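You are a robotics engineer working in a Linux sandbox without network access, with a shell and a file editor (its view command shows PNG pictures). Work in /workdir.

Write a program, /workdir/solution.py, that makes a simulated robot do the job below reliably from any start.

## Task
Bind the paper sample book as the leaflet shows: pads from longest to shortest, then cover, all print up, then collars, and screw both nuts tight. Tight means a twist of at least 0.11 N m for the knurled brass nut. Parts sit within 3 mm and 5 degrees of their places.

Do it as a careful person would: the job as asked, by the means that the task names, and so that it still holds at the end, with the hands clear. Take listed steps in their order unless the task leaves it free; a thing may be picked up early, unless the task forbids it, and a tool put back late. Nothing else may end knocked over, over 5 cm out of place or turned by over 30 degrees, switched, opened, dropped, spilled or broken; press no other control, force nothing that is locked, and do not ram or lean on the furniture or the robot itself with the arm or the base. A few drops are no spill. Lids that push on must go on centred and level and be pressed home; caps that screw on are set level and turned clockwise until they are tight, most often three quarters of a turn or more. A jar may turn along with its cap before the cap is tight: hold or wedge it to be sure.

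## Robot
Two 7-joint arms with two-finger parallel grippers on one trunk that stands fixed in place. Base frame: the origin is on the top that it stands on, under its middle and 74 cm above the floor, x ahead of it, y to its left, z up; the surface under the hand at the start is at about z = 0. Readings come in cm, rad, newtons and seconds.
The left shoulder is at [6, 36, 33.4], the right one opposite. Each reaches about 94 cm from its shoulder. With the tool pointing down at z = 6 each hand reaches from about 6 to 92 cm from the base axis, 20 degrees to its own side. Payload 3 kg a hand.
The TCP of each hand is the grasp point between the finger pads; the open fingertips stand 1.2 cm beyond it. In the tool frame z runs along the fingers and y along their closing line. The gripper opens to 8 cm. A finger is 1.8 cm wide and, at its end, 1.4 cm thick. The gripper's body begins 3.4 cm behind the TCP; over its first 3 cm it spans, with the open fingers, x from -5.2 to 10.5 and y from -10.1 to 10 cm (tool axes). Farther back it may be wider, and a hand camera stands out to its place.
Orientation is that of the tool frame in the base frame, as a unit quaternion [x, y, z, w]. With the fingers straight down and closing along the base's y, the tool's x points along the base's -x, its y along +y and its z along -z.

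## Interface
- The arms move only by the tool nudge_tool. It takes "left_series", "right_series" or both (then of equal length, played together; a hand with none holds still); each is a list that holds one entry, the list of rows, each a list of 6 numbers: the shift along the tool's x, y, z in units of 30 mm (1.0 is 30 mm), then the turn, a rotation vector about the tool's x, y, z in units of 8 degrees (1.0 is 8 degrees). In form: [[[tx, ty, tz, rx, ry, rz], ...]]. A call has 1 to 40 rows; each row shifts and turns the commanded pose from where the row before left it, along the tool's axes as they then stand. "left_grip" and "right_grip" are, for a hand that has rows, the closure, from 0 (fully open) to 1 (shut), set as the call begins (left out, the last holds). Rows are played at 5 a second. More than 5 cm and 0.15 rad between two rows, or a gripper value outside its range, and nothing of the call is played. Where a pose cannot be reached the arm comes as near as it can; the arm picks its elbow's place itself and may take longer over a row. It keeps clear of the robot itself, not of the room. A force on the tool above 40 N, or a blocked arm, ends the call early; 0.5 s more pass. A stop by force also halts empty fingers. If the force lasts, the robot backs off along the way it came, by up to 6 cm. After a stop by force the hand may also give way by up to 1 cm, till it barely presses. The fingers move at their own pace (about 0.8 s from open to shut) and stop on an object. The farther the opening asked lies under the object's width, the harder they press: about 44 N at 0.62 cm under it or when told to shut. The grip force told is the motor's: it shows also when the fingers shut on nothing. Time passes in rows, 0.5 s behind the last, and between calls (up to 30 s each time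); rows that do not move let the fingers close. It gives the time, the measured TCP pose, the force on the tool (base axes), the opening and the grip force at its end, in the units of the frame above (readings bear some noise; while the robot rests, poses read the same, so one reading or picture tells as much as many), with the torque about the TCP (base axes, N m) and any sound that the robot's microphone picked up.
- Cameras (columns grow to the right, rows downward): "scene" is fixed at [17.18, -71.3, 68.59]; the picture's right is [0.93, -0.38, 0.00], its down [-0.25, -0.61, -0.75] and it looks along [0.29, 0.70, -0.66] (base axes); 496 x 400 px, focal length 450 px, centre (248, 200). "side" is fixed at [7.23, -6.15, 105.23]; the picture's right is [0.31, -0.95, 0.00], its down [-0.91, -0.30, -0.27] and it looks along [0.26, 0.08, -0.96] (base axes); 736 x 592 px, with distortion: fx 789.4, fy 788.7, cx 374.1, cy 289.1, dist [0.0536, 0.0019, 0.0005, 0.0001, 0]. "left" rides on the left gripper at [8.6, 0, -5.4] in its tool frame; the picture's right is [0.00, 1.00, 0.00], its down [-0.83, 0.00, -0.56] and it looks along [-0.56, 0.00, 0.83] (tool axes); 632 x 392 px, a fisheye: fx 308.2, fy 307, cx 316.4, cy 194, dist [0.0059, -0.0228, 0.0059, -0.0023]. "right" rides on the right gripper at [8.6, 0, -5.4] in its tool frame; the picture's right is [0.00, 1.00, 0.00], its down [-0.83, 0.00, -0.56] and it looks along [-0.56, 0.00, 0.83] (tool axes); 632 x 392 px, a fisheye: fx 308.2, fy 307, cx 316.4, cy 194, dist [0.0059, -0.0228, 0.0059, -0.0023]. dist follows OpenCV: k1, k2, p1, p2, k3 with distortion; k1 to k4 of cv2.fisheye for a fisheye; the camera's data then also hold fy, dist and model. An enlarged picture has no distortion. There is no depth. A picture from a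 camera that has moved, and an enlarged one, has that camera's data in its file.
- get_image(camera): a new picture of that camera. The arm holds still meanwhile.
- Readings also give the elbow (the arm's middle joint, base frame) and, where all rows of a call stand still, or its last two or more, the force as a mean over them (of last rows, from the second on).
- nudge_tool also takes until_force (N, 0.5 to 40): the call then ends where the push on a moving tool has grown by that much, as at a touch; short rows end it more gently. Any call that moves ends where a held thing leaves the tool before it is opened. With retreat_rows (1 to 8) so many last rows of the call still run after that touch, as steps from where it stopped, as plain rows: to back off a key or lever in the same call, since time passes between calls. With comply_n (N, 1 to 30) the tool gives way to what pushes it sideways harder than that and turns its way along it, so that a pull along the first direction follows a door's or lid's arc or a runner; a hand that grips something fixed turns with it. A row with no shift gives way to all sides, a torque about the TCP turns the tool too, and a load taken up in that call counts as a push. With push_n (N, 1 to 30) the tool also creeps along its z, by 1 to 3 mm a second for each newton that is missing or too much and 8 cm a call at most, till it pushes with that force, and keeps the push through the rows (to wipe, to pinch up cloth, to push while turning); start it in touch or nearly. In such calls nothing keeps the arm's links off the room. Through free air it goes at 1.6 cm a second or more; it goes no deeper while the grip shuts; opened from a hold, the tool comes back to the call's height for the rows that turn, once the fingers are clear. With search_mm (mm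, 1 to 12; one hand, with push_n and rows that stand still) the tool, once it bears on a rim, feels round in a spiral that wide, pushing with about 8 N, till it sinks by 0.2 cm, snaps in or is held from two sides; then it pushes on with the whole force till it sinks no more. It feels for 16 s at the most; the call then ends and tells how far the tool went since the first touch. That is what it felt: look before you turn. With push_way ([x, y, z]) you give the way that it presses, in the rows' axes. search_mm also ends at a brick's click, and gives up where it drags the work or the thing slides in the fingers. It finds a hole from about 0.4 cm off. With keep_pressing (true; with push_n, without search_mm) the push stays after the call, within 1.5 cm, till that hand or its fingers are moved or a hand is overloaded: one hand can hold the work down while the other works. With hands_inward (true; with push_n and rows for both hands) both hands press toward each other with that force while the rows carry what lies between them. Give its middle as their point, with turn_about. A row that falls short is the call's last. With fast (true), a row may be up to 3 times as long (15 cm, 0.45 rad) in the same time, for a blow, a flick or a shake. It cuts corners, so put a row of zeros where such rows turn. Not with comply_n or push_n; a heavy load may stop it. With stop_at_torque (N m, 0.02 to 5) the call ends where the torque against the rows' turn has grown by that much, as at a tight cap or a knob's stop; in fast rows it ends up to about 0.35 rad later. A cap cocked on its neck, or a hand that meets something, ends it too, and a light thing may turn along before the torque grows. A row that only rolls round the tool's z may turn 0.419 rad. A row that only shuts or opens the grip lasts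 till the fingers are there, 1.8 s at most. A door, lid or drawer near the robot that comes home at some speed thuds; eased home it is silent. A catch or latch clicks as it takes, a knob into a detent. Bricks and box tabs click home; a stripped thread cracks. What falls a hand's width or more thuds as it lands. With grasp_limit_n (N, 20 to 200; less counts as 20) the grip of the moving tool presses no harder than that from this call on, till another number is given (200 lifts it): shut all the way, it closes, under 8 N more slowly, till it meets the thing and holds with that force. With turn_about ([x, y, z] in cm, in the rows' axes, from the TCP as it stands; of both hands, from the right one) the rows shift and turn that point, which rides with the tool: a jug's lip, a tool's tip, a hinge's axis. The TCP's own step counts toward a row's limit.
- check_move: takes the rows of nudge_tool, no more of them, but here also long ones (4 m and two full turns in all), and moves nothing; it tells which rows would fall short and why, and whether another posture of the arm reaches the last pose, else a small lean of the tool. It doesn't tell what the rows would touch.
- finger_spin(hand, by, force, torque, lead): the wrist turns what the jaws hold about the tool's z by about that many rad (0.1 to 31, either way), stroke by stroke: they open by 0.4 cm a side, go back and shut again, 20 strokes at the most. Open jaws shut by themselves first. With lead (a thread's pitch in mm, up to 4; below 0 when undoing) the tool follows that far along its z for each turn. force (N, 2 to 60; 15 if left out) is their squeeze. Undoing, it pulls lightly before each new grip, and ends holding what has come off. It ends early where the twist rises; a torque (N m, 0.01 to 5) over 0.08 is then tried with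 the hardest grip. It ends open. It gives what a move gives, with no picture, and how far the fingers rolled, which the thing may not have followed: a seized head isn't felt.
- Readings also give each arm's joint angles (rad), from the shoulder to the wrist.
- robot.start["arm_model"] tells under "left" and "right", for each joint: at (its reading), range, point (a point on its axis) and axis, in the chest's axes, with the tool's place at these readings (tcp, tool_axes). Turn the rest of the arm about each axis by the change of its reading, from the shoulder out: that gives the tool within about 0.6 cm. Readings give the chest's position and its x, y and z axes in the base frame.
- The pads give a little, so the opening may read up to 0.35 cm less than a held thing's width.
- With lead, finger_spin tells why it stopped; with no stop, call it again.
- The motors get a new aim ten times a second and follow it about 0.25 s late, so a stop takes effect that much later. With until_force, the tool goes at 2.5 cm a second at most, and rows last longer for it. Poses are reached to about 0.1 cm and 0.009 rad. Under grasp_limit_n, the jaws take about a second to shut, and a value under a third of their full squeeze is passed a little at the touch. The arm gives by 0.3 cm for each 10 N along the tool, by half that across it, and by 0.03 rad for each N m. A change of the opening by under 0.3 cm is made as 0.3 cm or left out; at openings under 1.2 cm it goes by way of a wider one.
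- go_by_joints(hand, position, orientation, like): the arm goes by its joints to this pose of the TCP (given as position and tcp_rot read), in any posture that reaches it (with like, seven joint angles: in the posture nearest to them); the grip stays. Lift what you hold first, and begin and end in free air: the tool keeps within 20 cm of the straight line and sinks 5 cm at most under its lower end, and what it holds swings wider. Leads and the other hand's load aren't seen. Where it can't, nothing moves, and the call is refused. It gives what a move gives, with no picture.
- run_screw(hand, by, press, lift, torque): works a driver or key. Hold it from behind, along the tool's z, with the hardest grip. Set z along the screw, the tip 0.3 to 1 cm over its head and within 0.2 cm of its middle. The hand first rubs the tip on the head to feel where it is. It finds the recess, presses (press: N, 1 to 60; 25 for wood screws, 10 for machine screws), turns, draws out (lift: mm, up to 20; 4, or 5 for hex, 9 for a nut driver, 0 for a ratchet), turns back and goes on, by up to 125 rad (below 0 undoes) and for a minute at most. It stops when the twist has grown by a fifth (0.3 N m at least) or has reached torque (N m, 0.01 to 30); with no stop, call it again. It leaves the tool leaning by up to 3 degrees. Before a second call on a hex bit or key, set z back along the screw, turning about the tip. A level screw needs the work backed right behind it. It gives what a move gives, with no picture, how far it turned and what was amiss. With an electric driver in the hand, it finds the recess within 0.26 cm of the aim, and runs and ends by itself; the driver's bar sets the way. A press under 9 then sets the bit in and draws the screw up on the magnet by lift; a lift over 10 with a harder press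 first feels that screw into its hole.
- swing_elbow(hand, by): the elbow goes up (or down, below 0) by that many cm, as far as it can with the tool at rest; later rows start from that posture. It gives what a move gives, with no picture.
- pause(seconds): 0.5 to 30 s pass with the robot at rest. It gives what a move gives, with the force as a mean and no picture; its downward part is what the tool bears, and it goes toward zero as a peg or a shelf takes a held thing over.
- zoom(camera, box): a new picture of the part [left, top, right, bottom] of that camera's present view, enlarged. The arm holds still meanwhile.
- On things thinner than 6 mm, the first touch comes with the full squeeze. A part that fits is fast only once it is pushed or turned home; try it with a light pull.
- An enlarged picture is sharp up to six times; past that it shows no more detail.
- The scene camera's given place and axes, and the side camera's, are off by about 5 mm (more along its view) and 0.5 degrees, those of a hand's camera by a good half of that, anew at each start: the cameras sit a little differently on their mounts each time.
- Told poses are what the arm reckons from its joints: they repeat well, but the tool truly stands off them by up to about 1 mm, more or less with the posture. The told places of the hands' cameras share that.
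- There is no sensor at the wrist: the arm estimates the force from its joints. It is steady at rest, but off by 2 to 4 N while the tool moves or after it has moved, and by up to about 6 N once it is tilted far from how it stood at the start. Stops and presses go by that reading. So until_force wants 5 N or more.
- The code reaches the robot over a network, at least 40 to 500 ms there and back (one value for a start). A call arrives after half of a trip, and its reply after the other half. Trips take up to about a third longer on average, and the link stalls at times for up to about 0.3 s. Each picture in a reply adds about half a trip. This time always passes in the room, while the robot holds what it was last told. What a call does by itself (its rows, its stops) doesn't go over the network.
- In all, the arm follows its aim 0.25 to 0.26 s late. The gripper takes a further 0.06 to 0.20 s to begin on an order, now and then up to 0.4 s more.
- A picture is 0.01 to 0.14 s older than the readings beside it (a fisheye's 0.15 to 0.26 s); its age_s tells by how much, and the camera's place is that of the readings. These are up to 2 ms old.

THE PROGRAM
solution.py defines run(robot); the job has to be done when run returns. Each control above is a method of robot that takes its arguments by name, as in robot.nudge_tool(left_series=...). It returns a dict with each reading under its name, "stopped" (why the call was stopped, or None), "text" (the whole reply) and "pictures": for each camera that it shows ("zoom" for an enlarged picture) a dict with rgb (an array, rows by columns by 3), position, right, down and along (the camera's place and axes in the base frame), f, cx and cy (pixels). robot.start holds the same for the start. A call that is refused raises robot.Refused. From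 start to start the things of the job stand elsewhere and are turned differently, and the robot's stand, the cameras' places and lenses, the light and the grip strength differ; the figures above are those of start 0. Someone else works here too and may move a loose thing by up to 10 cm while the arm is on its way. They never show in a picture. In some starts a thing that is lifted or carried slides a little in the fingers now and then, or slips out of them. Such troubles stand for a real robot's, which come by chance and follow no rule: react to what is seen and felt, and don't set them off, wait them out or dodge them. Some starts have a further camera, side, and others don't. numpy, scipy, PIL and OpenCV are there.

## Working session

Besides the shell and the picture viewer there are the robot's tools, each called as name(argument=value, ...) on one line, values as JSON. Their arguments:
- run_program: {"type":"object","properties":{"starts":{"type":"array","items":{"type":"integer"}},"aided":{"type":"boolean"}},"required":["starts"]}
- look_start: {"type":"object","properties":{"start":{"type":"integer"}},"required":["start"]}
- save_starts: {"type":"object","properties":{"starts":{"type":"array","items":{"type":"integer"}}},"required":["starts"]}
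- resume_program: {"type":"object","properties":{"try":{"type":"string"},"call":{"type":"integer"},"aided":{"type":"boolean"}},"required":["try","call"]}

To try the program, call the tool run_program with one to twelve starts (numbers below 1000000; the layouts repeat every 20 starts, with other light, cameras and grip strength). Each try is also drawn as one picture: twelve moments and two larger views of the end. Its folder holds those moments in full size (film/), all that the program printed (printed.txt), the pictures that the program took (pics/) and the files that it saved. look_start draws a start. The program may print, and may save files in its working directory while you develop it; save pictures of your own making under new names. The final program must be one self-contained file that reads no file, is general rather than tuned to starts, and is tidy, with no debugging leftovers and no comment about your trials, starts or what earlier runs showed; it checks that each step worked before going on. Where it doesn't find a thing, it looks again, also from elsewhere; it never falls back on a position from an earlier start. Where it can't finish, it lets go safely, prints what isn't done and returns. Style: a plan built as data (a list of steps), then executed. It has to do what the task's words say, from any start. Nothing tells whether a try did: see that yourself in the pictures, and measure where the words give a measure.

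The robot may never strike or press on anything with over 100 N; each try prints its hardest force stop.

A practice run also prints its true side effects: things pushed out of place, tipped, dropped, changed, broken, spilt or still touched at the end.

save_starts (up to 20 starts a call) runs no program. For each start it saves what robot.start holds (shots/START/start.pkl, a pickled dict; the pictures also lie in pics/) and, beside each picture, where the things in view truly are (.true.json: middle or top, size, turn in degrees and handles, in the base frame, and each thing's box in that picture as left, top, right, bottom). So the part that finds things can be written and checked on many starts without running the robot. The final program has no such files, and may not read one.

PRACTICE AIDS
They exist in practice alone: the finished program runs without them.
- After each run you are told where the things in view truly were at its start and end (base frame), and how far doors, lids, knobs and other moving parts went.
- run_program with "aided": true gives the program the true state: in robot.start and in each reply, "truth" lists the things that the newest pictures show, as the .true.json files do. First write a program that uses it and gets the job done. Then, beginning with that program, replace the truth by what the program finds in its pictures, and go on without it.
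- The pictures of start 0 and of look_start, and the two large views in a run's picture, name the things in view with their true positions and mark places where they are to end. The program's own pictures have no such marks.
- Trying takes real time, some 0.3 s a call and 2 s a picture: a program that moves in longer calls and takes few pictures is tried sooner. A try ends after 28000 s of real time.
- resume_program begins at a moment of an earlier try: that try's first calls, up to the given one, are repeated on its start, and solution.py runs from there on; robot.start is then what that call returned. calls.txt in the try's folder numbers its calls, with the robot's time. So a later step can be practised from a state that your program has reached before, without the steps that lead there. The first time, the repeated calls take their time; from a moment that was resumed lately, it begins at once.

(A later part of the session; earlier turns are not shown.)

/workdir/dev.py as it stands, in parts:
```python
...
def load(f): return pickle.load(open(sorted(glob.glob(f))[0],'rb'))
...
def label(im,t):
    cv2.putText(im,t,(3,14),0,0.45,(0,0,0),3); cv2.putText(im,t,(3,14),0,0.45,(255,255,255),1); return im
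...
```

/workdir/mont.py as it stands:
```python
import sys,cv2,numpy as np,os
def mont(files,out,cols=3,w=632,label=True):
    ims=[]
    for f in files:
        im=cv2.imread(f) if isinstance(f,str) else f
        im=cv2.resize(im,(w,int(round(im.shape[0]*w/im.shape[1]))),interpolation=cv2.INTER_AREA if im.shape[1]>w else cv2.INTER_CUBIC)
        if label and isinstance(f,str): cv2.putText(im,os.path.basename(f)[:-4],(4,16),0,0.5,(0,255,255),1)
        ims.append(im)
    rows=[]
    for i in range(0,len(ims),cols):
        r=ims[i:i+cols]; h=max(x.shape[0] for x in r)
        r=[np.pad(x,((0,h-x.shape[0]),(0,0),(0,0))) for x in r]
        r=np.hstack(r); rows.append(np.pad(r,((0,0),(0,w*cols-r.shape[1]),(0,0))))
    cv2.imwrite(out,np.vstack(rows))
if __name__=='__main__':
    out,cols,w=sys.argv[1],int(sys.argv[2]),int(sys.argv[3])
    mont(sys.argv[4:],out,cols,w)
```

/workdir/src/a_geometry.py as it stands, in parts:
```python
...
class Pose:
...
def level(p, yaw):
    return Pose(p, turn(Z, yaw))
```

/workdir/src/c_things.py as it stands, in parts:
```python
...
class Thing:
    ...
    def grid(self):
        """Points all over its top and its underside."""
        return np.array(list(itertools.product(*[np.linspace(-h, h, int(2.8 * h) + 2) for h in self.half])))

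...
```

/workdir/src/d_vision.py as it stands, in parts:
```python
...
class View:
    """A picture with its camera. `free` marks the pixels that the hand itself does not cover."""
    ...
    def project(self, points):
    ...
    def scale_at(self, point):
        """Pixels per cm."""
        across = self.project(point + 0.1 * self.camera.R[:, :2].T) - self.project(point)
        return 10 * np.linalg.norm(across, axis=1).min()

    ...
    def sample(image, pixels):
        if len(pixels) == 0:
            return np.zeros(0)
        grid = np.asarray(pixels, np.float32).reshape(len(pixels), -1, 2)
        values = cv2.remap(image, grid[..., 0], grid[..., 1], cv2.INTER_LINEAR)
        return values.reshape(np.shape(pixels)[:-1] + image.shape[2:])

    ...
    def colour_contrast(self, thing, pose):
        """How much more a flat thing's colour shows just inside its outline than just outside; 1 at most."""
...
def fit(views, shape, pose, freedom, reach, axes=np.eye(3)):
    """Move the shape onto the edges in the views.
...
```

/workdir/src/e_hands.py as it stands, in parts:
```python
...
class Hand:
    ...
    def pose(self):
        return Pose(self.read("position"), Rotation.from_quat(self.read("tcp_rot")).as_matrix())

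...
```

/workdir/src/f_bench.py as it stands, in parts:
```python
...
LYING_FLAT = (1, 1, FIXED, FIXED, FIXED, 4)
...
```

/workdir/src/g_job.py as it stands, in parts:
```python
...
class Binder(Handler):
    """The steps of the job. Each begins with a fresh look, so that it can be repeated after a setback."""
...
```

run_program(starts=[41,42,43,44,46,50,52,54,57,58,59,45], aided=true)

```text
start 41: the program ran to its end; ended at 79 s after 81 calls; force stops 0; side effects: none; picture: runs/032_start41/film.png
truly, at the start (base frame, cm): back board with posts middle [29.5, 2.0, 3.9], turned -90.0 degrees; purple paper pad middle [32.0, 29.0, 1.9], turned -89.0 degrees; blue paper pad middle [41.2, -27.9, 1.9], turned -89.0 degrees; green paper pad middle [24.0, -28.1, 1.9], turned -89.0 degrees; yellow paper pad middle [49.2, 29.2, 1.9], turned -89.0 degrees; orange paper pad middle [49.8, -27.8, 1.9], turned -89.0 degrees; red paper pad middle [23.4, 28.9, 1.9], turned -89.0 degrees; pink paper pad middle [40.6, 29.1, 1.9], turned -89.0 degrees; white paper pad middle [32.6, -28.0, 1.9], turned -89.0 degrees; front cover middle [44.0, 10.5, 1.8], turned -90.0 degrees; steel collar middle [49.3, 14.6, 0.4], turned -59.0 degrees; steel collar middle [40.5, 0.5, 1.2], turned -143.0 degrees; knurled brass nut middle [38.8, -6.1, 0.7], turned 23.0 degrees; knurled brass nut middle [49.9, -13.2, 0.7], turned -116.0 degrees; sample book leaflet middle [62.7, 0.8, 13.3], turned -89.0 degrees; left pad board middle [36.3, 29.0, 0.8], turned -89.0 degrees
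truly, at the end (base frame, cm): back board with posts middle [29.5, 2.0, 3.9], turned -90.0 degrees; purple paper pad middle [32.0, 29.0, 1.9], turned -89.0 degrees; blue paper pad middle [41.2, -27.9, 1.9], turned -89.0 degrees; green paper pad middle [24.0, -28.1, 1.9], turned -89.0 degrees; yellow paper pad middle [49.2, 29.2, 1.9], turned -89.0 degrees; orange paper pad middle [49.8, -27.8, 1.9], turned -89.0 degrees; red paper pad middle [23.4, 28.9, 1.9], turned -89.0 degrees; pink paper pad middle [40.6, 29.1, 1.9], turned -89.0 degrees; white paper pad middle [32.6, -28.0, 1.9], turned -89.0 degrees; front cover middle [44.0, 10.5, 1.8], turned -90.0 degrees; steel collar middle [49.3, 14.6, 0.4], turned -59.0 degrees; steel collar middle [40.5, 0.5, 1.2], turned -143.0 degrees; knurled brass nut middle [38.8, -6.1, 0.7], turned 23.0 degrees; knurled brass nut middle [49.9, -13.2, 0.7], turned -116.0 degrees; right pad board middle [36.8, -28.0, 0.8], turned -89.0 degrees; sample book leaflet middle [62.7, 0.8, 13.3], turned -89.0 degrees

start 42: the program ran to its end; ended at 115 s after 81 calls; force stops 0; side effects: none; picture: runs/032_start42/film.png
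truly, at the start (base frame, cm): back board with posts middle [29.5, 2.0, 3.9], turned -90.0 degrees; purple paper pad middle [32.2, 30.5, 1.9], turned -90.0 degrees; blue paper pad middle [40.8, -26.5, 1.9], turned -90.0 degrees; green paper pad middle [23.6, -26.5, 1.9], turned -90.0 degrees; yellow paper pad middle [49.4, 30.5, 1.9], turned -90.0 degrees; orange paper pad middle [49.4, -26.5, 1.9], turned -90.0 degrees; red paper pad middle [23.6, 30.5, 1.9], turned -90.0 degrees; pink paper pad middle [40.8, 30.5, 1.9], turned -90.0 degrees; white paper pad middle [32.2, -26.5, 1.9], turned -90.0 degrees; front cover middle [45.3, 10.7, 1.8], turned -93.0 degrees; steel collar middle [40.1, -5.1, 0.7], turned -91.0 degrees; steel collar middle [42.8, -8.5, 1.2], turned -74.0 degrees; knurled brass nut middle [48.1, -3.8, 1.5], turned -80.0 degrees; knurled brass nut middle [42.0, 2.9, 1.5], turned -87.0 degrees; sample book leaflet middle [62.6, 2.0, 13.3], turned -90.0 degrees; right pad board middle [36.5, -26.5, 0.8], turned -90.0 degrees
truly, at the end (base frame, cm): back board with posts middle [29.5, 2.0, 3.9], turned -90.0 degrees; purple paper pad middle [32.2, 30.5, 1.9], turned -90.0 degrees; blue paper pad middle [40.8, -26.5, 1.9], turned -90.0 degrees; green paper pad middle [23.6, -26.5, 1.9], turned -90.0 degrees; yellow paper pad middle [49.4, 30.5, 1.9], turned -90.0 degrees; orange paper pad middle [49.4, -26.5, 1.9], turned -90.0 degrees; red paper pad middle [23.6, 30.5, 1.9], turned -90.0 degrees; pink paper pad middle [40.8, 30.5, 1.9], turned -90.0 degrees; white paper pad middle [32.2, -26.5, 1.9], turned -90.0 degrees; front cover middle [45.3, 10.7, 1.8], turned -93.0 degrees; steel collar middle [40.1, -5.1, 0.7], turned -91.0 degrees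; steel collar middle [42.8, -8.5, 1.2], turned -74.0 degrees; knurled brass nut middle [48.1, -3.8, 1.5], turned -80.0 degrees; knurled brass nut middle [42.0, 2.9, 1.5], turned -87.0 degrees; cover board middle [44.8, 2.2, 0.8], turned -93.0 degrees; green work mat middle [29.5, 2.0, 0.2], turned -90.0 degrees

start 43: the program ran to its end; ended at 110 s after 82 calls; force stops 0; side effects: none; picture: runs/032_start43/film.png
truly, at the start (base frame, cm): back board with posts middle [29.5, 2.0, 3.9], turned -90.0 degrees; purple paper pad middle [32.2, 30.5, 1.9], turned -90.0 degrees; blue paper pad middle [40.8, -26.5, 1.9], turned -90.0 degrees; green paper pad middle [23.6, -26.5, 1.9], turned -90.0 degrees; yellow paper pad middle [49.4, 30.5, 1.9], turned -90.0 degrees; orange paper pad middle [49.4, -26.5, 1.9], turned -90.0 degrees; red paper pad middle [23.6, 30.5, 1.9], turned -90.0 degrees; pink paper pad middle [40.8, 30.5, 1.9], turned -90.0 degrees; white paper pad middle [32.2, -26.5, 1.9], turned -90.0 degrees; front cover middle [44.0, 10.5, 1.8], turned -90.0 degrees; steel collar middle [39.7, 2.6, 0.7], turned 87.0 degrees; steel collar middle [49.0, -12.7, 0.4], turned 134.0 degrees; knurled brass nut middle [49.0, -4.4, 0.7], turned 35.0 degrees; knurled brass nut middle [38.3, -3.2, 0.7], turned -31.0 degrees; left pad board middle [36.5, 30.5, 0.8], turned -90.0 degrees; right pad board middle [36.5, -26.5, 0.8], turned -90.0 degrees
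truly, at the end (base frame, cm): back board with posts middle [29.5, 2.0, 3.9], turned -90.0 degrees; purple paper pad middle [32.2, 30.5, 1.9], turned -90.0 degrees; blue paper pad middle [40.8, -26.5, 1.9], turned -90.0 degrees; green paper pad middle [23.6, -26.5, 1.9], turned -90.0 degrees; yellow paper pad middle [49.4, 30.5, 1.9], turned -90.0 degrees; orange paper pad middle [49.4, -26.5, 1.9], turned -90.0 degrees; red paper pad middle [23.6, 30.5, 1.9], turned -90.0 degrees; pink paper pad middle [40.8, 30.5, 1.9], turned -90.0 degrees; white paper pad middle [32.2, -26.5, 1.9], turned -90.0 degrees; front cover middle [44.0, 10.5, 1.8], turned -90.0 degrees; steel collar middle [39.7, 2.6, 0.7], turned 87.0 degrees; steel collar middle [49.0, -12.7, 0.4], turned 134.0 degrees; knurled brass nut middle [49.0, -4.4, 0.7], turned 35.0 degrees; knurled brass nut middle [38.3, -3.2, 0.7], turned -31.0 degrees; cover board middle [44.0, 2.0, 0.8], turned -90.0 degrees; green work mat middle [29.5, 2.0, 0.2], turned -90.0 degrees

start 44: the program ran to its end; ended at 87 s after 81 calls; force stops 0; side effects: none; picture: runs/032_start44/film.png
truly, at the start (base frame, cm): back board with posts middle [29.5, -3.0, 3.9], turned -90.0 degrees; purple paper pad middle [32.2, 25.5, 1.9], turned -90.0 degrees; blue paper pad middle [40.8, -31.5, 1.9], turned -90.0 degrees; green paper pad middle [23.6, -31.5, 1.9], turned -90.0 degrees; yellow paper pad middle [49.4, 25.5, 1.9], turned -90.0 degrees; orange paper pad middle [49.4, -31.5, 1.9], turned -90.0 degrees; red paper pad middle [23.6, 25.5, 1.9], turned -90.0 degrees; pink paper pad middle [40.8, 25.5, 1.9], turned -90.0 degrees; white paper pad middle [32.2, -31.5, 1.9], turned -90.0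 degrees; front cover middle [44.0, 5.5, 1.8], turned -90.0 degrees; steel collar middle [39.2, -7.0, 0.4], turned 12.0 degrees; steel collar middle [41.9, 12.3, 0.4], turned -18.0 degrees; knurled brass nut middle [41.3, -11.5, 1.5], turned -43.0 degrees; knurled brass nut middle [49.3, -17.0, 0.7], turned -2.0 degrees; sample book leaflet middle [62.6, -3.0, 13.3], turned -90.0 degrees; right pad board middle [36.5, -31.5, 0.8], turned -90.0 degrees
truly, at the end (base frame, cm): back board with posts middle [29.5, -3.0, 3.9], turned -90.0 degrees; purple paper pad middle [32.2, 25.5, 1.9], turned -90.0 degrees; blue paper pad middle [40.8, -31.5, 1.9], turned -90.0 degrees; green paper pad middle [23.6, -31.5, 1.9], turned -90.0 degrees; yellow paper pad middle [49.4, 25.5, 1.9], turned -90.0 degrees; orange paper pad middle [49.4, -31.5, 1.9], turned -90.0 degrees; red paper pad middle [23.6, 25.5, 1.9], turned -90.0 degrees; pink paper pad middle [40.8, 25.5, 1.9], turned -90.0 degrees; white paper pad middle [32.2, -31.5, 1.9], turned -90.0 degrees; front cover middle [44.0, 5.5, 1.8], turned -90.0 degrees; steel collar middle [39.2, -7.0, 0.4], turned 12.0 degrees; steel collar middle [41.9, 12.3, 0.4], turned -18.0 degrees; knurled brass nut middle [42.8, -8.8, 1.5], turned -45.0 degrees; knurled brass nut middle [49.3, -17.0, 0.7], turned -2.0 degrees; right pad board middle [36.5, -31.5, 0.8], turned -90.0 degrees; cover board middle [44.0, -3.0, 0.8], turned -90.0 degrees

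start 46: the program ran to its end; ended at 104 s after 82 calls; force stops 0; side effects: none; picture: runs/032_start46/film.png
truly, at the start (base frame, cm): back board with posts middle [29.5, 7.0, 3.9], turned -90.0 degrees; purple paper pad middle [31.4, 34.1, 1.9], turned -89.0 degrees; blue paper pad middle [41.1, -22.7, 1.9], turned -89.0 degrees; green paper pad middle [23.9, -23.0, 1.9], turned -89.0 degrees; yellow paper pad middle [48.6, 34.5, 1.9], turned -89.0 degrees; orange paper pad middle [49.7, -22.5, 1.9], turned -89.0 degrees; red paper pad middle [22.8, 34.0, 1.9], turned -89.0 degrees; pink paper pad middle [40.0, 34.3, 1.9], turned -89.0 degrees; white paper pad middle [32.5, -22.8, 1.9], turned -89.0 degrees; front cover middle [44.0, 15.5, 1.8], turned -90.0 degrees; steel collar middle [39.2, -7.9, 0.4], turned 150.0 degrees; steel collar middle [49.5, 13.6, 0.4], turned -99.0 degrees; knurled brass nut middle [49.5, 19.5, 0.7], turned 167.0 degrees; knurled brass nut middle [38.9, 2.9, 0.7], turned 19.0 degrees; sample book leaflet middle [62.4, 6.2, 13.3], turned -89.0 degrees; left pad board middle [35.7, 34.2, 0.8], turned -89.0 degrees
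truly, at the end (base frame, cm): back board with posts middle [29.5, 7.0, 3.9], turned -90.0 degrees; purple paper pad middle [31.4, 34.1, 1.9], turned -89.0 degrees; blue paper pad middle [41.1, -22.7, 1.9], turned -89.0 degrees; green paper pad middle [23.9, -23.0, 1.9], turned -89.0 degrees; yellow paper pad middle [48.6, 34.5, 1.9], turned -89.0 degrees; orange paper pad middle [49.7, -22.5, 1.9], turned -89.0 degrees; red paper pad middle [22.8, 34.0, 1.9], turned -89.0 degrees; pink paper pad middle [40.0, 34.3, 1.9], turned -89.0 degrees; white paper pad middle [32.5, -22.8, 1.9], turned -89.0 degrees; front cover middle [44.0, 15.5, 1.8], turned -90.0 degrees; steel collar middle [39.2, -7.9, 0.4], turned 150.0 degrees; steel collar middle [49.5, 13.6, 0.4], turned -99.0 degrees; knurled brass nut middle [49.5, 19.5, 0.7], turned 167.0 degrees; knurled brass nut middle [38.9, 2.9, 0.7], turned 19.0 degrees; cover board middle [44.0, 7.0, 0.8], turned -90.0 degrees; green work mat middle [29.5, 7.0, 0.2], turned -90.0 degrees

start 50: the program ran to its end; ended at 94 s after 80 calls; force stops 0; side effects: none; picture: runs/032_start50/film.png
truly, at the start (base frame, cm): back board with posts middle [29.5, 2.0, 3.9], turned -90.0 degrees; purple paper pad middle [32.2, 30.5, 1.9], turned -90.0 degrees; blue paper pad middle [40.8, -26.5, 1.9], turned -90.0 degrees; green paper pad middle [23.6, -26.5, 1.9], turned -90.0 degrees; yellow paper pad middle [49.4, 30.5, 1.9], turned -90.0 degrees; orange paper pad middle [49.4, -26.5, 1.9], turned -90.0 degrees; red paper pad middle [23.6, 30.5, 1.9], turned -90.0 degrees; pink paper pad middle [40.8, 30.5, 1.9], turned -90.0 degrees; white paper pad middle [32.2, -26.5, 1.9], turned -90.0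 degrees; front cover middle [44.0, 10.5, 1.8], turned -90.0 degrees; steel collar middle [41.1, -12.5, 0.4], turned -54.0 degrees; steel collar middle [47.3, -1.8, 1.2], turned 77.0 degrees; knurled brass nut middle [49.8, 10.9, 0.7], turned 92.0 degrees; knurled brass nut middle [48.9, -13.0, 0.9], turned -146.0 degrees; sample book leaflet middle [62.6, 2.0, 13.3], turned -90.0 degrees; right pad board middle [36.5, -26.5, 0.8], turned -90.0 degrees
truly, at the end (base frame, cm): back board with posts middle [29.5, 2.0, 3.9], turned -90.0 degrees; purple paper pad middle [32.2, 30.5, 1.9], turned -90.0 degrees; blue paper pad middle [40.8, -26.5, 1.9], turned -90.0 degrees; green paper pad middle [23.6, -26.5, 1.9], turned -90.0 degrees; yellow paper pad middle [49.4, 30.5, 1.9], turned -90.0 degrees; orange paper pad middle [49.4, -26.5, 1.9], turned -90.0 degrees; red paper pad middle [23.6, 30.5, 1.9], turned -90.0 degrees; pink paper pad middle [40.8, 30.5, 1.9], turned -90.0 degrees; white paper pad middle [32.2, -26.5, 1.9], turned -90.0 degrees; front cover middle [44.0, 10.5, 1.8], turned -90.0 degrees; steel collar middle [41.1, -12.5, 0.4], turned -54.0 degrees; steel collar middle [47.3, -1.8, 1.2], turned 77.0 degrees; knurled brass nut middle [49.8, 10.9, 0.7], turned 92.0 degrees; knurled brass nut middle [48.9, -13.0, 0.9], turned -146.0 degrees; right pad board middle [36.5, -26.5, 0.8], turned -90.0 degrees; cover board middle [44.0, 2.0, 0.8], turned -90.0 degrees

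start 52: the program ran to its end; ended at 94 s after 81 calls; force stops 0; side effects: none; picture: runs/032_start52/film.png
truly, at the start (base frame, cm): back board with posts middle [29.5, 2.0, 3.9], turned -90.0 degrees; purple paper pad middle [32.2, 30.5, 1.9], turned -90.0 degrees; blue paper pad middle [40.8, -26.5, 1.9], turned -90.0 degrees; green paper pad middle [23.6, -26.5, 1.9], turned -90.0 degrees; yellow paper pad middle [49.4, 30.5, 1.9], turned -90.0 degrees; orange paper pad middle [49.4, -26.5, 1.9], turned -90.0 degrees; red paper pad middle [23.6, 30.5, 1.9], turned -90.0 degrees; pink paper pad middle [40.8, 30.5, 1.9], turned -90.0 degrees; white paper pad middle [32.2, -26.5, 1.9], turned -90.0 degrees; front cover middle [44.0, 10.5, 1.8], turned -90.0 degrees; steel collar middle [43.8, 17.0, 0.4], turned 70.0 degrees; steel collar middle [49.7, 16.1, 0.4], turned -142.0 degrees; knurled brass nut middle [38.9, -6.5, 0.7], turned -7.0 degrees; knurled brass nut middle [49.3, 2.7, 0.9], turned -86.0 degrees; sample book leaflet middle [62.6, 2.0, 13.3], turned -90.0 degrees; left pad board middle [36.5, 30.5, 0.8], turned -90.0 degrees
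truly, at the end (base frame, cm): back board with posts middle [29.5, 2.0, 3.9], turned -90.0 degrees; purple paper pad middle [32.2, 30.5, 1.9], turned -90.0 degrees; blue paper pad middle [40.8, -26.5, 1.9], turned -90.0 degrees; green paper pad middle [23.6, -26.5, 1.9], turned -90.0 degrees; yellow paper pad middle [49.4, 30.5, 1.9], turned -90.0 degrees; orange paper pad middle [49.4, -26.5, 1.9], turned -90.0 degrees; red paper pad middle [23.6, 30.5, 1.9], turned -90.0 degrees; pink paper pad middle [40.8, 30.5, 1.9], turned -90.0 degrees; white paper pad middle [32.2, -26.5, 1.9], turned -90.0 degrees; front cover middle [44.0, 10.5, 1.8], turned -90.0 degrees; steel collar middle [43.8, 17.0, 0.4], turned 70.0 degrees; steel collar middle [49.7, 16.1, 0.4], turned -142.0 degrees; knurled brass nut middle [38.9, -6.5, 0.7], turned -7.0 degrees; knurled brass nut middle [49.3, 2.7, 0.9], turned -86.0 degrees; cover board middle [44.0, 2.0, 0.8], turned -90.0 degrees; sample book leaflet middle [62.6, 2.0, 13.3], turned -90.0 degrees

start 54: the program ran to its end; ended at 93 s after 82 calls; force stops 0; side effects: none; picture: runs/032_start54/film.png
truly, at the start (base frame, cm): back board with posts middle [29.5, 2.0, 3.9], turned -90.0 degrees; purple paper pad middle [32.2, 30.5, 1.9], turned -90.0 degrees; blue paper pad middle [40.8, -26.5, 1.9], turned -90.0 degrees; green paper pad middle [23.6, -26.5, 1.9], turned -90.0 degrees; yellow paper pad middle [49.4, 30.5, 1.9], turned -90.0 degrees; orange paper pad middle [49.4, -26.5, 1.9], turned -90.0 degrees; red paper pad middle [23.6, 30.5, 1.9], turned -90.0 degrees; pink paper pad middle [40.8, 30.5, 1.9], turned -90.0 degrees; white paper pad middle [32.2, -26.5, 1.9], turned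 -90.0 degrees; front cover middle [44.0, 10.5, 1.8], turned -90.0 degrees; steel collar middle [49.5, 2.8, 0.4], turned -174.0 degrees; steel collar middle [39.7, -0.2, 0.8], turned 72.0 degrees; knurled brass nut middle [39.2, -6.2, 0.7], turned -18.0 degrees; knurled brass nut middle [49.1, -6.2, 0.7], turned 131.0 degrees; sample book leaflet middle [62.6, 2.0, 13.3], turned -90.0 degrees; left pad board middle [36.5, 30.5, 0.8], turned -90.0 degrees
truly, at the end (base frame, cm): back board with posts middle [29.5, 2.0, 3.9], turned -90.0 degrees; purple paper pad middle [32.2, 30.5, 1.9], turned -90.0 degrees; blue paper pad middle [40.8, -26.5, 1.9], turned -90.0 degrees; green paper pad middle [23.6, -26.5, 1.9], turned -90.0 degrees; yellow paper pad middle [49.4, 30.5, 1.9], turned -90.0 degrees; orange paper pad middle [49.4, -26.5, 1.9], turned -90.0 degrees; red paper pad middle [23.6, 30.5, 1.9], turned -90.0 degrees; pink paper pad middle [40.8, 30.5, 1.9], turned -90.0 degrees; white paper pad middle [32.2, -26.5, 1.9], turned -90.0 degrees; front cover middle [44.0, 10.5, 1.8], turned -90.0 degrees; steel collar middle [49.5, 2.8, 0.4], turned -174.0 degrees; steel collar middle [39.7, -0.2, 0.8], turned 72.0 degrees; knurled brass nut middle [39.2, -6.2, 0.7], turned -18.0 degrees; knurled brass nut middle [49.1, -6.2, 0.7], turned 131.0 degrees; cover board middle [44.0, 2.0, 0.8], turned -90.0 degrees; sample book leaflet middle [62.6, 2.0, 13.3], turned -90.0 degrees

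start 57: the program ran to its end; ended at 100 s after 81 calls; force stops 0; side effects: none; picture: runs/032_start57/film.png
truly, at the start (base frame, cm): back board with posts middle [29.5, 2.0, 3.9], turned -90.0 degrees; purple paper pad middle [32.2, 30.5, 1.9], turned -90.0 degrees; blue paper pad middle [40.8, -26.5, 1.9], turned -90.0 degrees; green paper pad middle [23.6, -26.5, 1.9], turned -90.0 degrees; yellow paper pad middle [49.4, 30.5, 1.9], turned -90.0 degrees; orange paper pad middle [49.4, -26.5, 1.9], turned -90.0 degrees; red paper pad middle [23.6, 30.5, 1.9], turned -90.0 degrees; pink paper pad middle [40.8, 30.5, 1.9], turned -90.0 degrees; white paper pad middle [32.2, -26.5, 1.9], turned -90.0 degrees; front cover middle [44.0, 10.5, 1.8], turned -90.0 degrees; steel collar middle [42.0, -12.1, 0.8], turned -154.0 degrees; steel collar middle [38.4, -13.1, 0.4], turned 39.0 degrees; knurled brass nut middle [40.4, 3.7, 1.5], turned 45.0 degrees; knurled brass nut middle [49.4, 15.8, 0.7], turned 157.0 degrees; sample book leaflet middle [62.6, 2.0, 13.3], turned -90.0 degrees; right pad board middle [36.5, -26.5, 0.8], turned -90.0 degrees
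truly, at the end (base frame, cm): back board with posts middle [29.5, 2.0, 3.9], turned -90.0 degrees; purple paper pad middle [32.2, 30.5, 1.9], turned -90.0 degrees; blue paper pad middle [40.8, -26.5, 1.9], turned -90.0 degrees; green paper pad middle [23.6, -26.5, 1.9], turned -90.0 degrees; yellow paper pad middle [49.4, 30.5, 1.9], turned -90.0 degrees; orange paper pad middle [49.4, -26.5, 1.9], turned -90.0 degrees; red paper pad middle [23.6, 30.5, 1.9], turned -90.0 degrees; pink paper pad middle [40.8, 30.5, 1.9], turned -90.0 degrees; white paper pad middle [32.2, -26.5, 1.9], turned -90.0 degrees; front cover middle [44.0, 10.5, 1.8], turned -90.0 degrees; steel collar middle [42.0, -12.1, 0.8], turned -154.0 degrees; steel collar middle [38.4, -13.1, 0.4], turned 39.0 degrees; knurled brass nut middle [40.4, 3.7, 1.5], turned 45.0 degrees; knurled brass nut middle [49.4, 15.8, 0.7], turned 157.0 degrees; cover board middle [44.0, 2.0, 0.8], turned -90.0 degrees; sample book leaflet middle [62.6, 2.0, 13.3], turned -90.0 degrees

start 58: the program ran to its end; ended at 78 s after 82 calls; force stops 0; side effects: none; picture: runs/032_start58/film.png
truly, at the start (base frame, cm): back board with posts middle [29.5, -3.0, 3.9], turned -90.0 degrees; purple paper pad middle [31.9, 26.1, 1.9], turned -89.0 degrees; blue paper pad middle [41.0, -30.8, 1.9], turned -90.0 degrees; green paper pad middle [23.8, -31.0, 1.9], turned -89.0 degrees; yellow paper pad middle [49.1, 26.3, 1.9], turned -89.0 degrees; orange paper pad middle [49.6, -30.7, 1.9], turned -89.0 degrees; red paper pad middle [23.3, 26.0, 1.9], turned -89.0 degrees; pink paper pad middle [40.5, 26.2, 1.9], turned -89.0 degrees; white paper pad middle [32.4, -30.9, 1.9], turned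 -89.0 degrees; front cover middle [44.0, 5.5, 1.8], turned -90.0 degrees; steel collar middle [41.7, -1.7, 1.2], turned 47.0 degrees; steel collar middle [39.6, -5.6, 0.8], turned -109.0 degrees; knurled brass nut middle [48.8, -2.4, 0.7], turned 133.0 degrees; knurled brass nut middle [46.2, -15.1, 1.5], turned -54.0 degrees; sample book leaflet middle [62.6, -2.1, 13.3], turned -89.0 degrees; left pad board middle [36.2, 26.1, 0.8], turned -90.0 degrees
truly, at the end (base frame, cm): back board with posts middle [29.5, -3.0, 3.9], turned -90.0 degrees; purple paper pad middle [31.9, 26.1, 1.9], turned -89.0 degrees; blue paper pad middle [41.0, -30.8, 1.9], turned -90.0 degrees; green paper pad middle [23.8, -31.0, 1.9], turned -89.0 degrees; yellow paper pad middle [49.1, 26.3, 1.9], turned -89.0 degrees; orange paper pad middle [49.6, -30.7, 1.9], turned -89.0 degrees; red paper pad middle [23.3, 26.0, 1.9], turned -89.0 degrees; pink paper pad middle [40.5, 26.2, 1.9], turned -89.0 degrees; white paper pad middle [32.4, -30.9, 1.9], turned -89.0 degrees; front cover middle [44.0, 5.5, 1.8], turned -90.0 degrees; steel collar middle [41.7, -1.7, 1.2], turned 47.0 degrees; steel collar middle [39.6, -5.6, 0.8], turned -109.0 degrees; knurled brass nut middle [48.8, -2.4, 0.7], turned 133.0 degrees; knurled brass nut middle [46.2, -15.1, 1.5], turned -54.0 degrees; right pad board middle [36.7, -30.9, 0.8], turned -89.0 degrees; cover board middle [44.0, -3.0, 0.8], turned -90.0 degrees

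start 59: the program ran to its end; ended at 99 s after 81 calls; force stops 0; side effects: none; picture: runs/032_start59/film.png
truly, at the start (base frame, cm): back board with posts middle [29.5, -3.0, 3.9], turned -90.0 degrees; purple paper pad middle [32.3, 23.7, 1.9], turned -90.0 degrees; blue paper pad middle [40.9, -33.3, 1.9], turned -90.0 degrees; green paper pad middle [23.7, -33.3, 1.9], turned -90.0 degrees; yellow paper pad middle [49.6, 23.7, 1.9], turned -90.0 degrees; orange paper pad middle [49.5, -33.3, 1.9], turned -90.0 degrees; red paper pad middle [23.7, 23.7, 1.9], turned -90.0 degrees; pink paper pad middle [41.0, 23.7, 1.9], turned -90.0 degrees; white paper pad middle [32.3, -33.3, 1.9], turned -90.0 degrees; front cover middle [44.0, 5.5, 1.8], turned -90.0 degrees; steel collar middle [39.5, -4.0, 0.4], turned 79.0 degrees; steel collar middle [49.4, -1.9, 0.4], turned -123.0 degrees; knurled brass nut middle [38.4, -11.2, 0.9], turned 82.0 degrees; knurled brass nut middle [49.2, -17.8, 0.7], turned -65.0 degrees; sample book leaflet middle [62.7, -4.8, 13.3], turned -90.0 degrees; left pad board middle [36.6, 23.7, 0.8], turned -90.0 degrees
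truly, at the end (base frame, cm): back board with posts middle [29.5, -3.0, 3.9], turned -90.0 degrees; purple paper pad middle [32.3, 23.7, 1.9], turned -90.0 degrees; blue paper pad middle [40.9, -33.3, 1.9], turned -90.0 degrees; green paper pad middle [23.7, -33.3, 1.9], turned -90.0 degrees; yellow paper pad middle [49.6, 23.7, 1.9], turned -90.0 degrees; orange paper pad middle [49.5, -33.3, 1.9], turned -90.0 degrees; red paper pad middle [23.7, 23.7, 1.9], turned -90.0 degrees; pink paper pad middle [41.0, 23.7, 1.9], turned -90.0 degrees; white paper pad middle [32.3, -33.3, 1.9], turned -90.0 degrees; front cover middle [44.0, 5.5, 1.8], turned -90.0 degrees; steel collar middle [39.5, -4.0, 0.4], turned 79.0 degrees; steel collar middle [49.4, -1.9, 0.4], turned -123.0 degrees; knurled brass nut middle [38.4, -11.2, 0.9], turned 82.0 degrees; knurled brass nut middle [49.2, -17.8, 0.7], turned -65.0 degrees; right pad board middle [36.6, -33.3, 0.8], turned -90.0 degrees; sample book leaflet middle [62.7, -4.8, 13.3], turned -90.0 degrees

start 45: the program ran to its end; ended at 86 s after 82 calls; force stops 0; side effects: none; picture: runs/032_start45/film.png
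truly, at the start (base frame, cm): back board with posts middle [29.8, -4.4, 3.9], turned -87.0 degrees; purple paper pad middle [32.3, 25.5, 1.9], turned -90.0 degrees; blue paper pad middle [40.8, -31.5, 1.9], turned -90.0 degrees; green paper pad middle [23.6, -31.5, 1.9], turned -90.0 degrees; yellow paper pad middle [49.5, 25.4, 1.9], turned -90.0 degrees; orange paper pad middle [49.4, -31.5, 1.9], turned -90.0 degrees; red paper pad middle [23.6, 25.5, 1.9], turned -90.0 degrees; pink paper pad middle [40.9, 25.5, 1.9], turned -90.0 degrees; white paper pad middle [32.2, -31.5, 1.9], turned -90.0 degrees; front cover middle [44.8, 6.0, 1.8], turned -93.0 degrees; steel collar middle [46.9, -9.3, 1.2], turned -62.0 degrees; steel collar middle [41.1, -5.0, 1.2], turned -103.0 degrees; knurled brass nut middle [40.8, -17.9, 0.7], turned 9.0 degrees; knurled brass nut middle [47.9, -17.6, 0.7], turned 100.0 degrees; right pad board middle [36.5, -31.5, 0.8], turned -90.0 degrees; sample book leaflet middle [62.6, -3.1, 13.3], turned -90.0 degrees
truly, at the end (base frame, cm): back board with posts middle [29.8, -4.4, 3.9], turned -87.0 degrees; purple paper pad middle [32.3, 25.5, 1.9], turned -90.0 degrees; blue paper pad middle [40.8, -31.5, 1.9], turned -90.0 degrees; green paper pad middle [23.6, -31.5, 1.9], turned -90.0 degrees; yellow paper pad middle [49.5, 25.4, 1.9], turned -90.0 degrees; orange paper pad middle [49.4, -31.5, 1.9], turned -90.0 degrees; red paper pad middle [23.6, 25.5, 1.9], turned -90.0 degrees; pink paper pad middle [40.9, 25.5, 1.9], turned -90.0 degrees; white paper pad middle [32.2, -31.5, 1.9], turned -90.0 degrees; front cover middle [44.8, 6.0, 1.8], turned -93.0 degrees; steel collar middle [46.9, -9.3, 1.2], turned -62.0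 degrees; steel collar middle [41.1, -5.0, 1.2], turned -103.0 degrees; knurled brass nut middle [40.8, -17.9, 0.7], turned 9.0 degrees; knurled brass nut middle [47.9, -17.6, 0.7], turned 100.0 degrees; right pad board middle [36.5, -31.5, 0.8], turned -90.0 degrees; cover board middle [44.4, -2.4, 0.8], turned -93.0 degrees
```

```bash
cd /workdir
for d in runs/032*; do echo $d $(grep -E "SETBACK|REFUSED|STOP|Trace" $d/log.txt | cut -c1-100) $(grep -E "survey[0-9]" $d/log.txt | tail -1 | cut -c12-150) $(grep END $d/log.txt); done
cat > sm.py <<'EOF'
from dev import *
def unpack(d):
    v=View(cv2.imdecode(d['rgb'],1),Pose(d['p'],d['R']),d['focal'],d['centre'],d['dist']); v.free=cv2.imdecode(d['free'],0); return v
def unplain(o): return Pose(o[1],o[2]) if o else None
class FakeRobot:
    Refused=Exception
    def __init__(s): s.start=load('shots/*/start.pkl')
def bench(D):
    b=Binder(FakeRobot())
    for t,(n,p) in zip(b.things,D['things']): t.pose=unplain(p)
    b.book=unplain(D['book']); b.overview=unpack(D['overview']); return b
RUNS=sorted(glob.glob('runs/*/small.pkl'))
def small(D): return [t for t in D['truth'] if 'nut' in t['name'] or 'collar' in t['name']]
EOF
python3 - <<'EOF'
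from sm import *
ims=[]
for f in RUNS:
    D=load(f)
    for t,vs in D['close']:
        v=unpack(vs[0]); u=v.project(np.array(t['centre'])); s=v.scale_at(np.array(t['centre']))*1.7
        k=128/(2*s); M=np.array([[k,0,-k*(u[0]-s)],[0,k,-k*(u[1]-s)]])
        ims.append(label(cv2.warpAffine(cv2.GaussianBlur(v.rgb[...,::-1],(0,0),1.2),M,(128,128)),f[14:16]+' T%s'%t['tilt']))
cv2.imwrite('v/a.png',np.vstack([np.hstack(ims[i:i+12]) for i in range(0,48,12)]))
print(small(D)[0])
EOF
```

```text
runs/032_start41 8.1s m[29.4 2.0]90 p[37.0 -28.0]1 p[36.1 28.9]1 c[43.8 2.1]90 l[60.0 0.8]-89 book [29.48 10.82 7.50] 90.3 == END real 265
runs/032_start42 9.0s m[29.4 2.0]90 p[36.6 -26.4]0 p[36.5 30.5]0 c[44.6 2.3]87 l[60.0 2.1]-90 book [29.48 10.83 7.50] 90.2 == END real 275
runs/032_start43 13.3s m[29.5 2.0]90 p[36.3 30.6]1 p[36.8 -26.4]0 c[44.1 -7.7]90 l[60.3 2.3]-90 book [29.49 10.81 7.50] 90.4 == END real 288
runs/032_start44 8.3s m[29.6 -3.1]90 p[36.6 25.4]-0 p[36.6 -31.6]-0 c[44.0 -3.0]90 l[60.3 -3.0]-90 book [29.46 5.83 7.50] 90.0 == END real 258
runs/032_start45 7.8s m[29.9 -4.6]93 p[36.5 25.3]-0 p[36.6 -31.7]-0 c[44.5 -2.5]87 l[60.2 -3.1]-90 book [29.28 4.29 7.50] 93.5 == END real 264
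runs/032_start46 19.4s m[29.4 7.1]90 p[35.6 34.9]1 p[36.9 -22.6]1 c[43.8 -2.7]90 l[59.7 6.3]-89 book [29.50 15.83 7.50] 90.3 == END real 286
runs/032_start50 9.9s m[29.7 2.0]90 p[36.6 -26.6]-0 p[36.7 30.5]-0 c[44.2 2.0]90 l[60.3 1.9]-90 book [29.50 10.80 7.50] 89.8 == END real 278
runs/032_start52 8.5s m[29.5 1.9]90 p[36.5 30.4]-0 p[36.5 -26.6]0 c[44.0 -7.9]90 l[60.1 1.9]-90 book [29.48 10.81 7.50] 90.2 == END real 274
runs/032_start54 8.1s m[29.4 2.1]90 p[36.3 30.6]-0 p[36.3 -26.3]-0 c[43.8 2.2]90 l[59.9 2.0]-90 book [29.49 10.79 7.50] 89.9 == END real 272
runs/032_start57 7.7s m[29.3 1.8]90 p[35.8 30.3]-0 p[35.7 -26.6]0 c[43.7 2.0]90 l[59.8 1.8]-90 book [29.55 10.76 7.50] 90.2 == END real 271
runs/032_start58 8.8s m[29.3 -3.1]90 p[36.1 26.0]-0 p[36.5 -30.8]0 c[43.6 -3.0]90 l[59.7 -2.3]-90 book [29.51 5.81 7.50] 90.0 == END real 262
runs/032_start59 8.1s m[29.3 -2.9]90 p[36.4 23.8]-0 p[36.4 -33.1]0 c[43.7 -2.8]90 l[59.9 -4.6]-90 book [29.45 5.83 7.50] 90.2 == END real 275
{'name': 'steel collar', 'centre': [39.5, -4.0, 0.4], 'size': [1.5, 1.5, 0.8], 'yaw': 79.0, 'tilt': 0, 'foot_top_z': [0.0, 0.8]}
```

View /workdir/v/a.png

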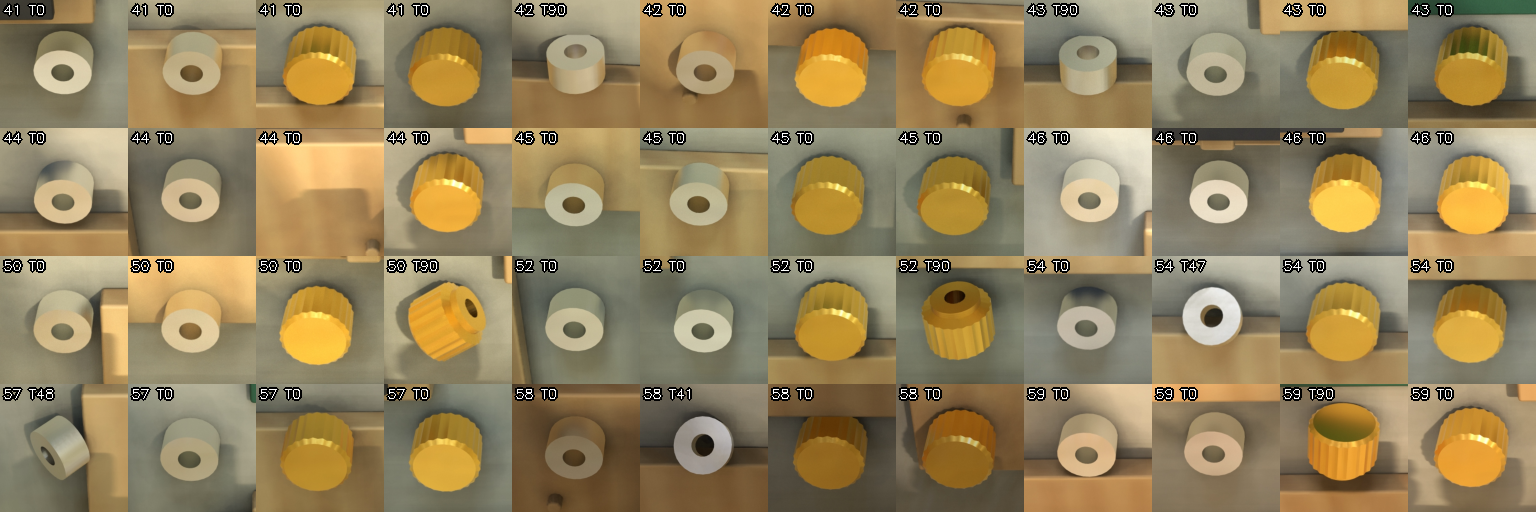

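```bash
cd /workdir && python3 mont.py v/a.png 1 1100 $(ls runs/032_start43/dbg/*survey.jpg | tail -1) $(ls runs/032_start57/dbg/*survey.jpg | tail -1); grep survey runs/032_start43/log.txt | grep -v "#" | grep -v fit | cut -c1-160; grep -E "calibr" runs/032_start57/log.txt | grep -v "#" | cut -c1-160
```

```text
  survey003 222.5s m[29.7 2.1]90 p[36.4 30.7]1 p[36.8 -26.5]0 c[44.3 -7.6]90 l[60.6 2.0]-90 book [29.63 10.92 7.50] 90.4
  survey009 13.3s m[29.5 2.0]90 p[36.3 30.6]1 p[36.8 -26.4]0 c[44.1 -7.7]90 l[60.3 2.3]-90 book [29.49 10.81 7.50] 90.4
  fit004 match_posts<calibrate<get_bearings s0.83 [29.69 10.75 7.24] y90.0 T0.0 0.1s 
  fit005 match_posts<calibrate<get_bearings s0.83 [29.59 10.61 7.27] y90.2 T0.0 0.2s 
  fit006 match_posts<calibrate<get_bearings s0.86 [29.46 10.68 7.29] y89.9 T0.0 2.8s 
  fit007 match_posts<calibrate<get_bearings s0.89 [29.41 10.81 7.22] y90.1 T0.0 0.1s 
  calibrated left [8.63 -0.02 -5.69] [29.55 10.76 7.50]
```

View /workdir/v/a.png

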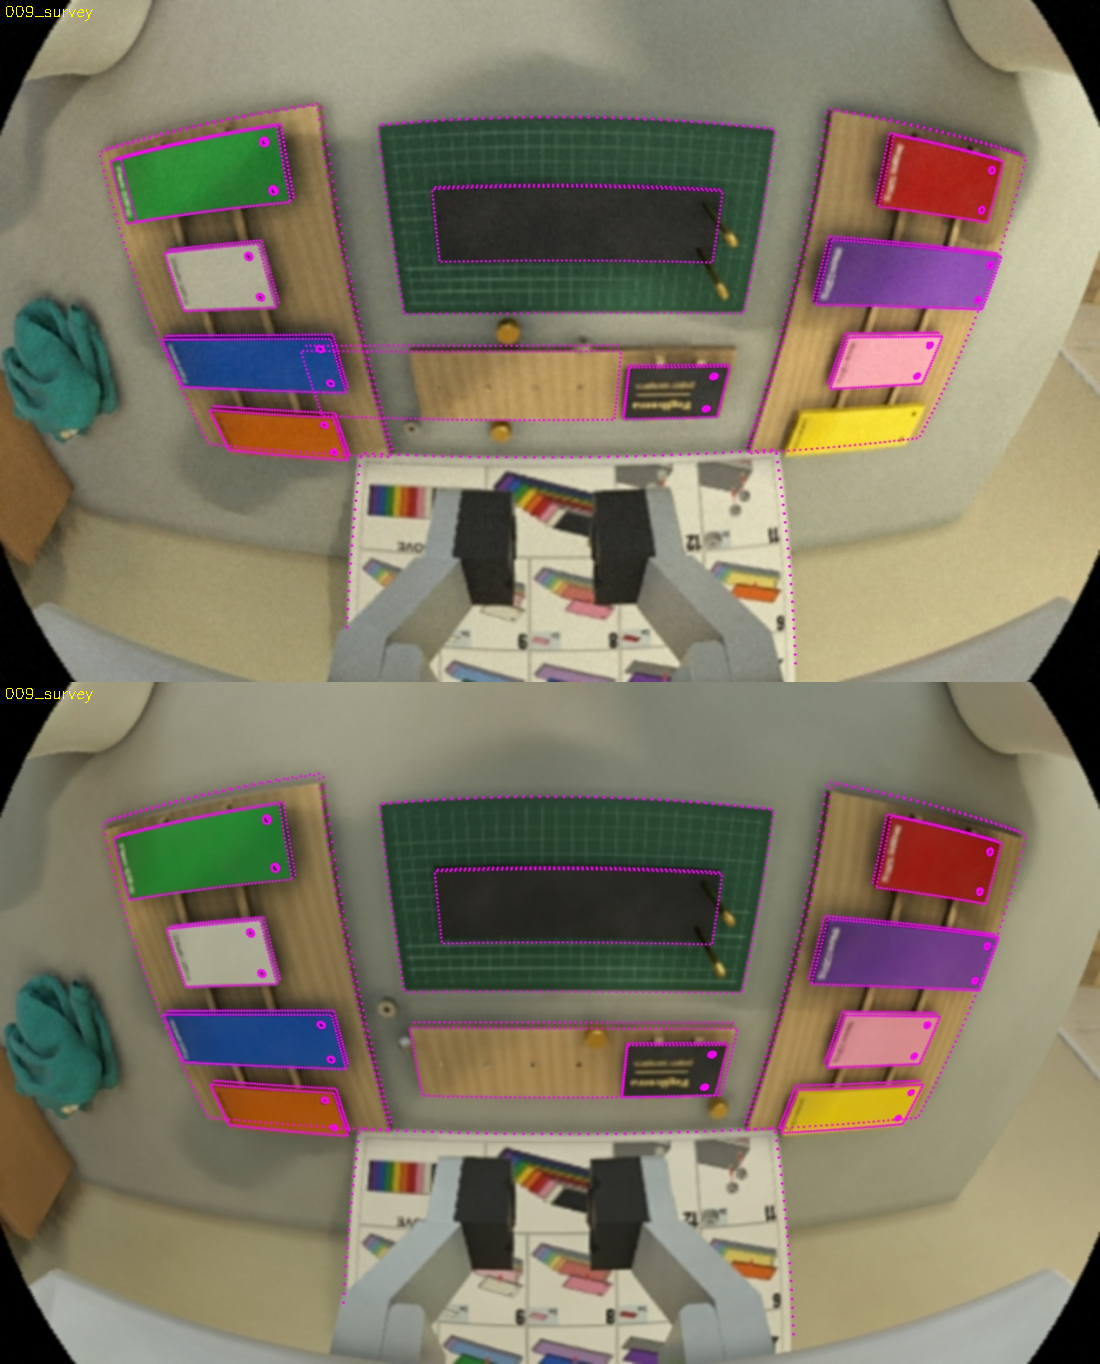

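```bash
cd /workdir && cat > t10.py <<'EOF'
from sm import *
for f in RUNS:
    D=load(f); b=bench(D); v=b.overview; row=[]; row2=[]
    for s in b.sheets:
        t=[t for t in D['truth'] if s.name.split()[0] in t['name'] and 'board' not in t['name']][0]
        P=level(t['centre'],t['yaw']+180)
        err=np.linalg.norm(s.pose.p[:2]-P.p[:2])
        m=fit([v],s.shape,P,LYING_FLAT,0.6)
        pts=P@(s.grid[s.grid[:,2]>0]*[0.7,0.7,1]); c=np.median(v.sample(v.rgb,v.project(pts)),axis=0)
        row.append('%s%.2f/%.2f%s'%(s.name[0],m.score,v.colour_contrast(s,m.pose),'!%.0f'%err if err>0.6 else ''))
        row2.append('%3d,%3d,%3d'%tuple(c))
    print(f[14:16],' '.join(row)); print('   ',' | '.join(row2))
EOF
python3 t10.py
```

```text
41 p0.73/0.76 b0.66/0.68 g0.72/0.68 y0.63/0.44!1 o0.63/0.52 r0.80/0.62 p0.71/0.92 w0.73/0.85 c0.72/0.76
    110, 59,126 |  30, 70,132 |  42,132, 47 | 227,186, 16 | 178, 84, 11 | 161, 31, 21 | 233,147,143 | 182,175,146 |  61, 53, 40
42 p0.70/0.76 b0.73/0.56 g0.80/0.67 y0.70/0.07!62 o0.73/0.51 r0.81/0.63 p0.69/0.77 w0.75/0.86 c0.61/0.76
    129, 70,146 |  32, 69,121 |  51,149, 54 | 254,227, 54 | 180, 82,  9 | 171, 34, 22 | 254,179,176 | 184,170,133 |  75, 66, 52
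43 p0.72/0.67 b0.67/0.69 g0.78/0.67 y0.64/0.08!62 o0.72/0.33 r0.82/0.54 p0.69/0.69 w0.74/0.69 c0.59/0.75
    132, 75,163 |  29, 69,135 |  44,136, 51 | 247,222, 51 | 171, 84, 14 | 169, 36, 26 | 249,173,177 | 174,171,146 |  65, 61, 52
44 p0.69/0.81 b0.60/0.65 g0.74/0.64 y0.62/0.23 o0.65/0.45 r0.78/0.62 p0.70/0.84 w0.71/0.80 c0.72/0.74
    120, 66,138 |  43, 89,162 |  62,174, 65 | 255,236, 43 | 220,104, 19 | 194, 41, 28 | 244,152,152 | 225,211,175 |  74, 66, 52
45 p0.74/0.61 b0.65/0.66 g0.76/0.68 y0.62/0.42 o0.67/0.32 r0.81/0.49 p0.71/0.78 w0.73/0.71 c0.70/0.74
     96, 58,128 |  30, 76,143 |  40,130, 47 | 219,191, 23 | 177, 91, 15 | 158, 34, 25 | 206,138,140 | 175,177,150 |  54, 53, 41
46 p0.71/0.58 b0.68/0.61 g0.72/0.60 y0.62/0.15!62 o0.64/0.43 r0.82/0.52 p0.66/0.14 w0.75/0.55 c0.60/0.67
    184,104,224 |  46,100,195 |  54,161, 68 | 254,254, 42 | 240,117, 24 | 219, 47, 35 | 255,221,232 | 245,239,214 |  97, 86, 74
50 p0.65/0.73 b0.64/0.54 g0.72/0.67 y0.65/0.15 o0.67/0.49 r0.75/0.60 p0.65/0.77 w0.72/0.86 c0.68/0.75
    153, 83,172 |  31, 68,117 |  48,142, 50 | 254,229, 49 | 179, 82,  9 | 185, 38, 25 | 254,181,176 | 186,174,134 |  83, 72, 54
52 p0.73/0.69 b0.70/0.68 g0.76/0.68 y0.63/0.37 o0.70/0.37 r0.81/0.53 p0.70/0.75 w0.74/0.75 c0.71/0.75
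    118, 67,150 |  27, 67,127 |  40,131, 47 | 229,202, 27 | 163, 80, 11 | 157, 33, 24 | 232,158,161 | 168,168,139 |  63, 59, 46
54 p0.68/0.60 b0.66/0.62 g0.68/0.62 y0.63/0.33 o0.62/0.24!1 r0.77/0.49 p0.69/0.67 w0.74/0.53 c0.64/0.72
    119, 70,156 |  36, 83,165 |  52,161, 66 | 254,220, 32 | 193, 96, 20 | 179, 39, 30 | 254,173,185 | 203,202,181 |  80, 73, 57
57 p0.73/0.75 b0.71/0.67 g0.76/0.68 y0.50/0.43!1 o0.64/0.29 r0.81/0.56 p0.70/0.83 w0.75/0.69 c0.70/0.79
    109, 60,131 |  27, 66,129 |  39,125, 46 | 211,181, 21 | 162, 80, 13 | 147, 30, 20 | 214,140,141 | 170,169,145 |  53, 50, 40
58 p0.75/0.66 b0.69/0.63 g0.72/0.65 y0.48/0.42!1 o0.67/0.36!1 r0.82/0.56 p0.74/0.83 w0.73/0.86 c0.78/0.70
     72, 37, 84 |  32, 67,128 |  52,141, 54 | 185,149, 14 | 155, 69,  9 | 122, 21, 13 | 156, 93, 96 | 202,181,154 |  42, 36, 30
59 p0.70/0.73 b0.63/0.48 g0.76/0.54 y0.62/0.46!1 o0.64/0.55!1 r0.79/0.66 p0.71/0.89 w0.73/0.82 c0.71/0.68
    116, 60,122 |  40, 77,135 |  52,139, 47 | 255,220, 27 | 200, 88, 13 | 190, 36, 24 | 255,172,166 | 206,179,142 |  75, 59, 46
```

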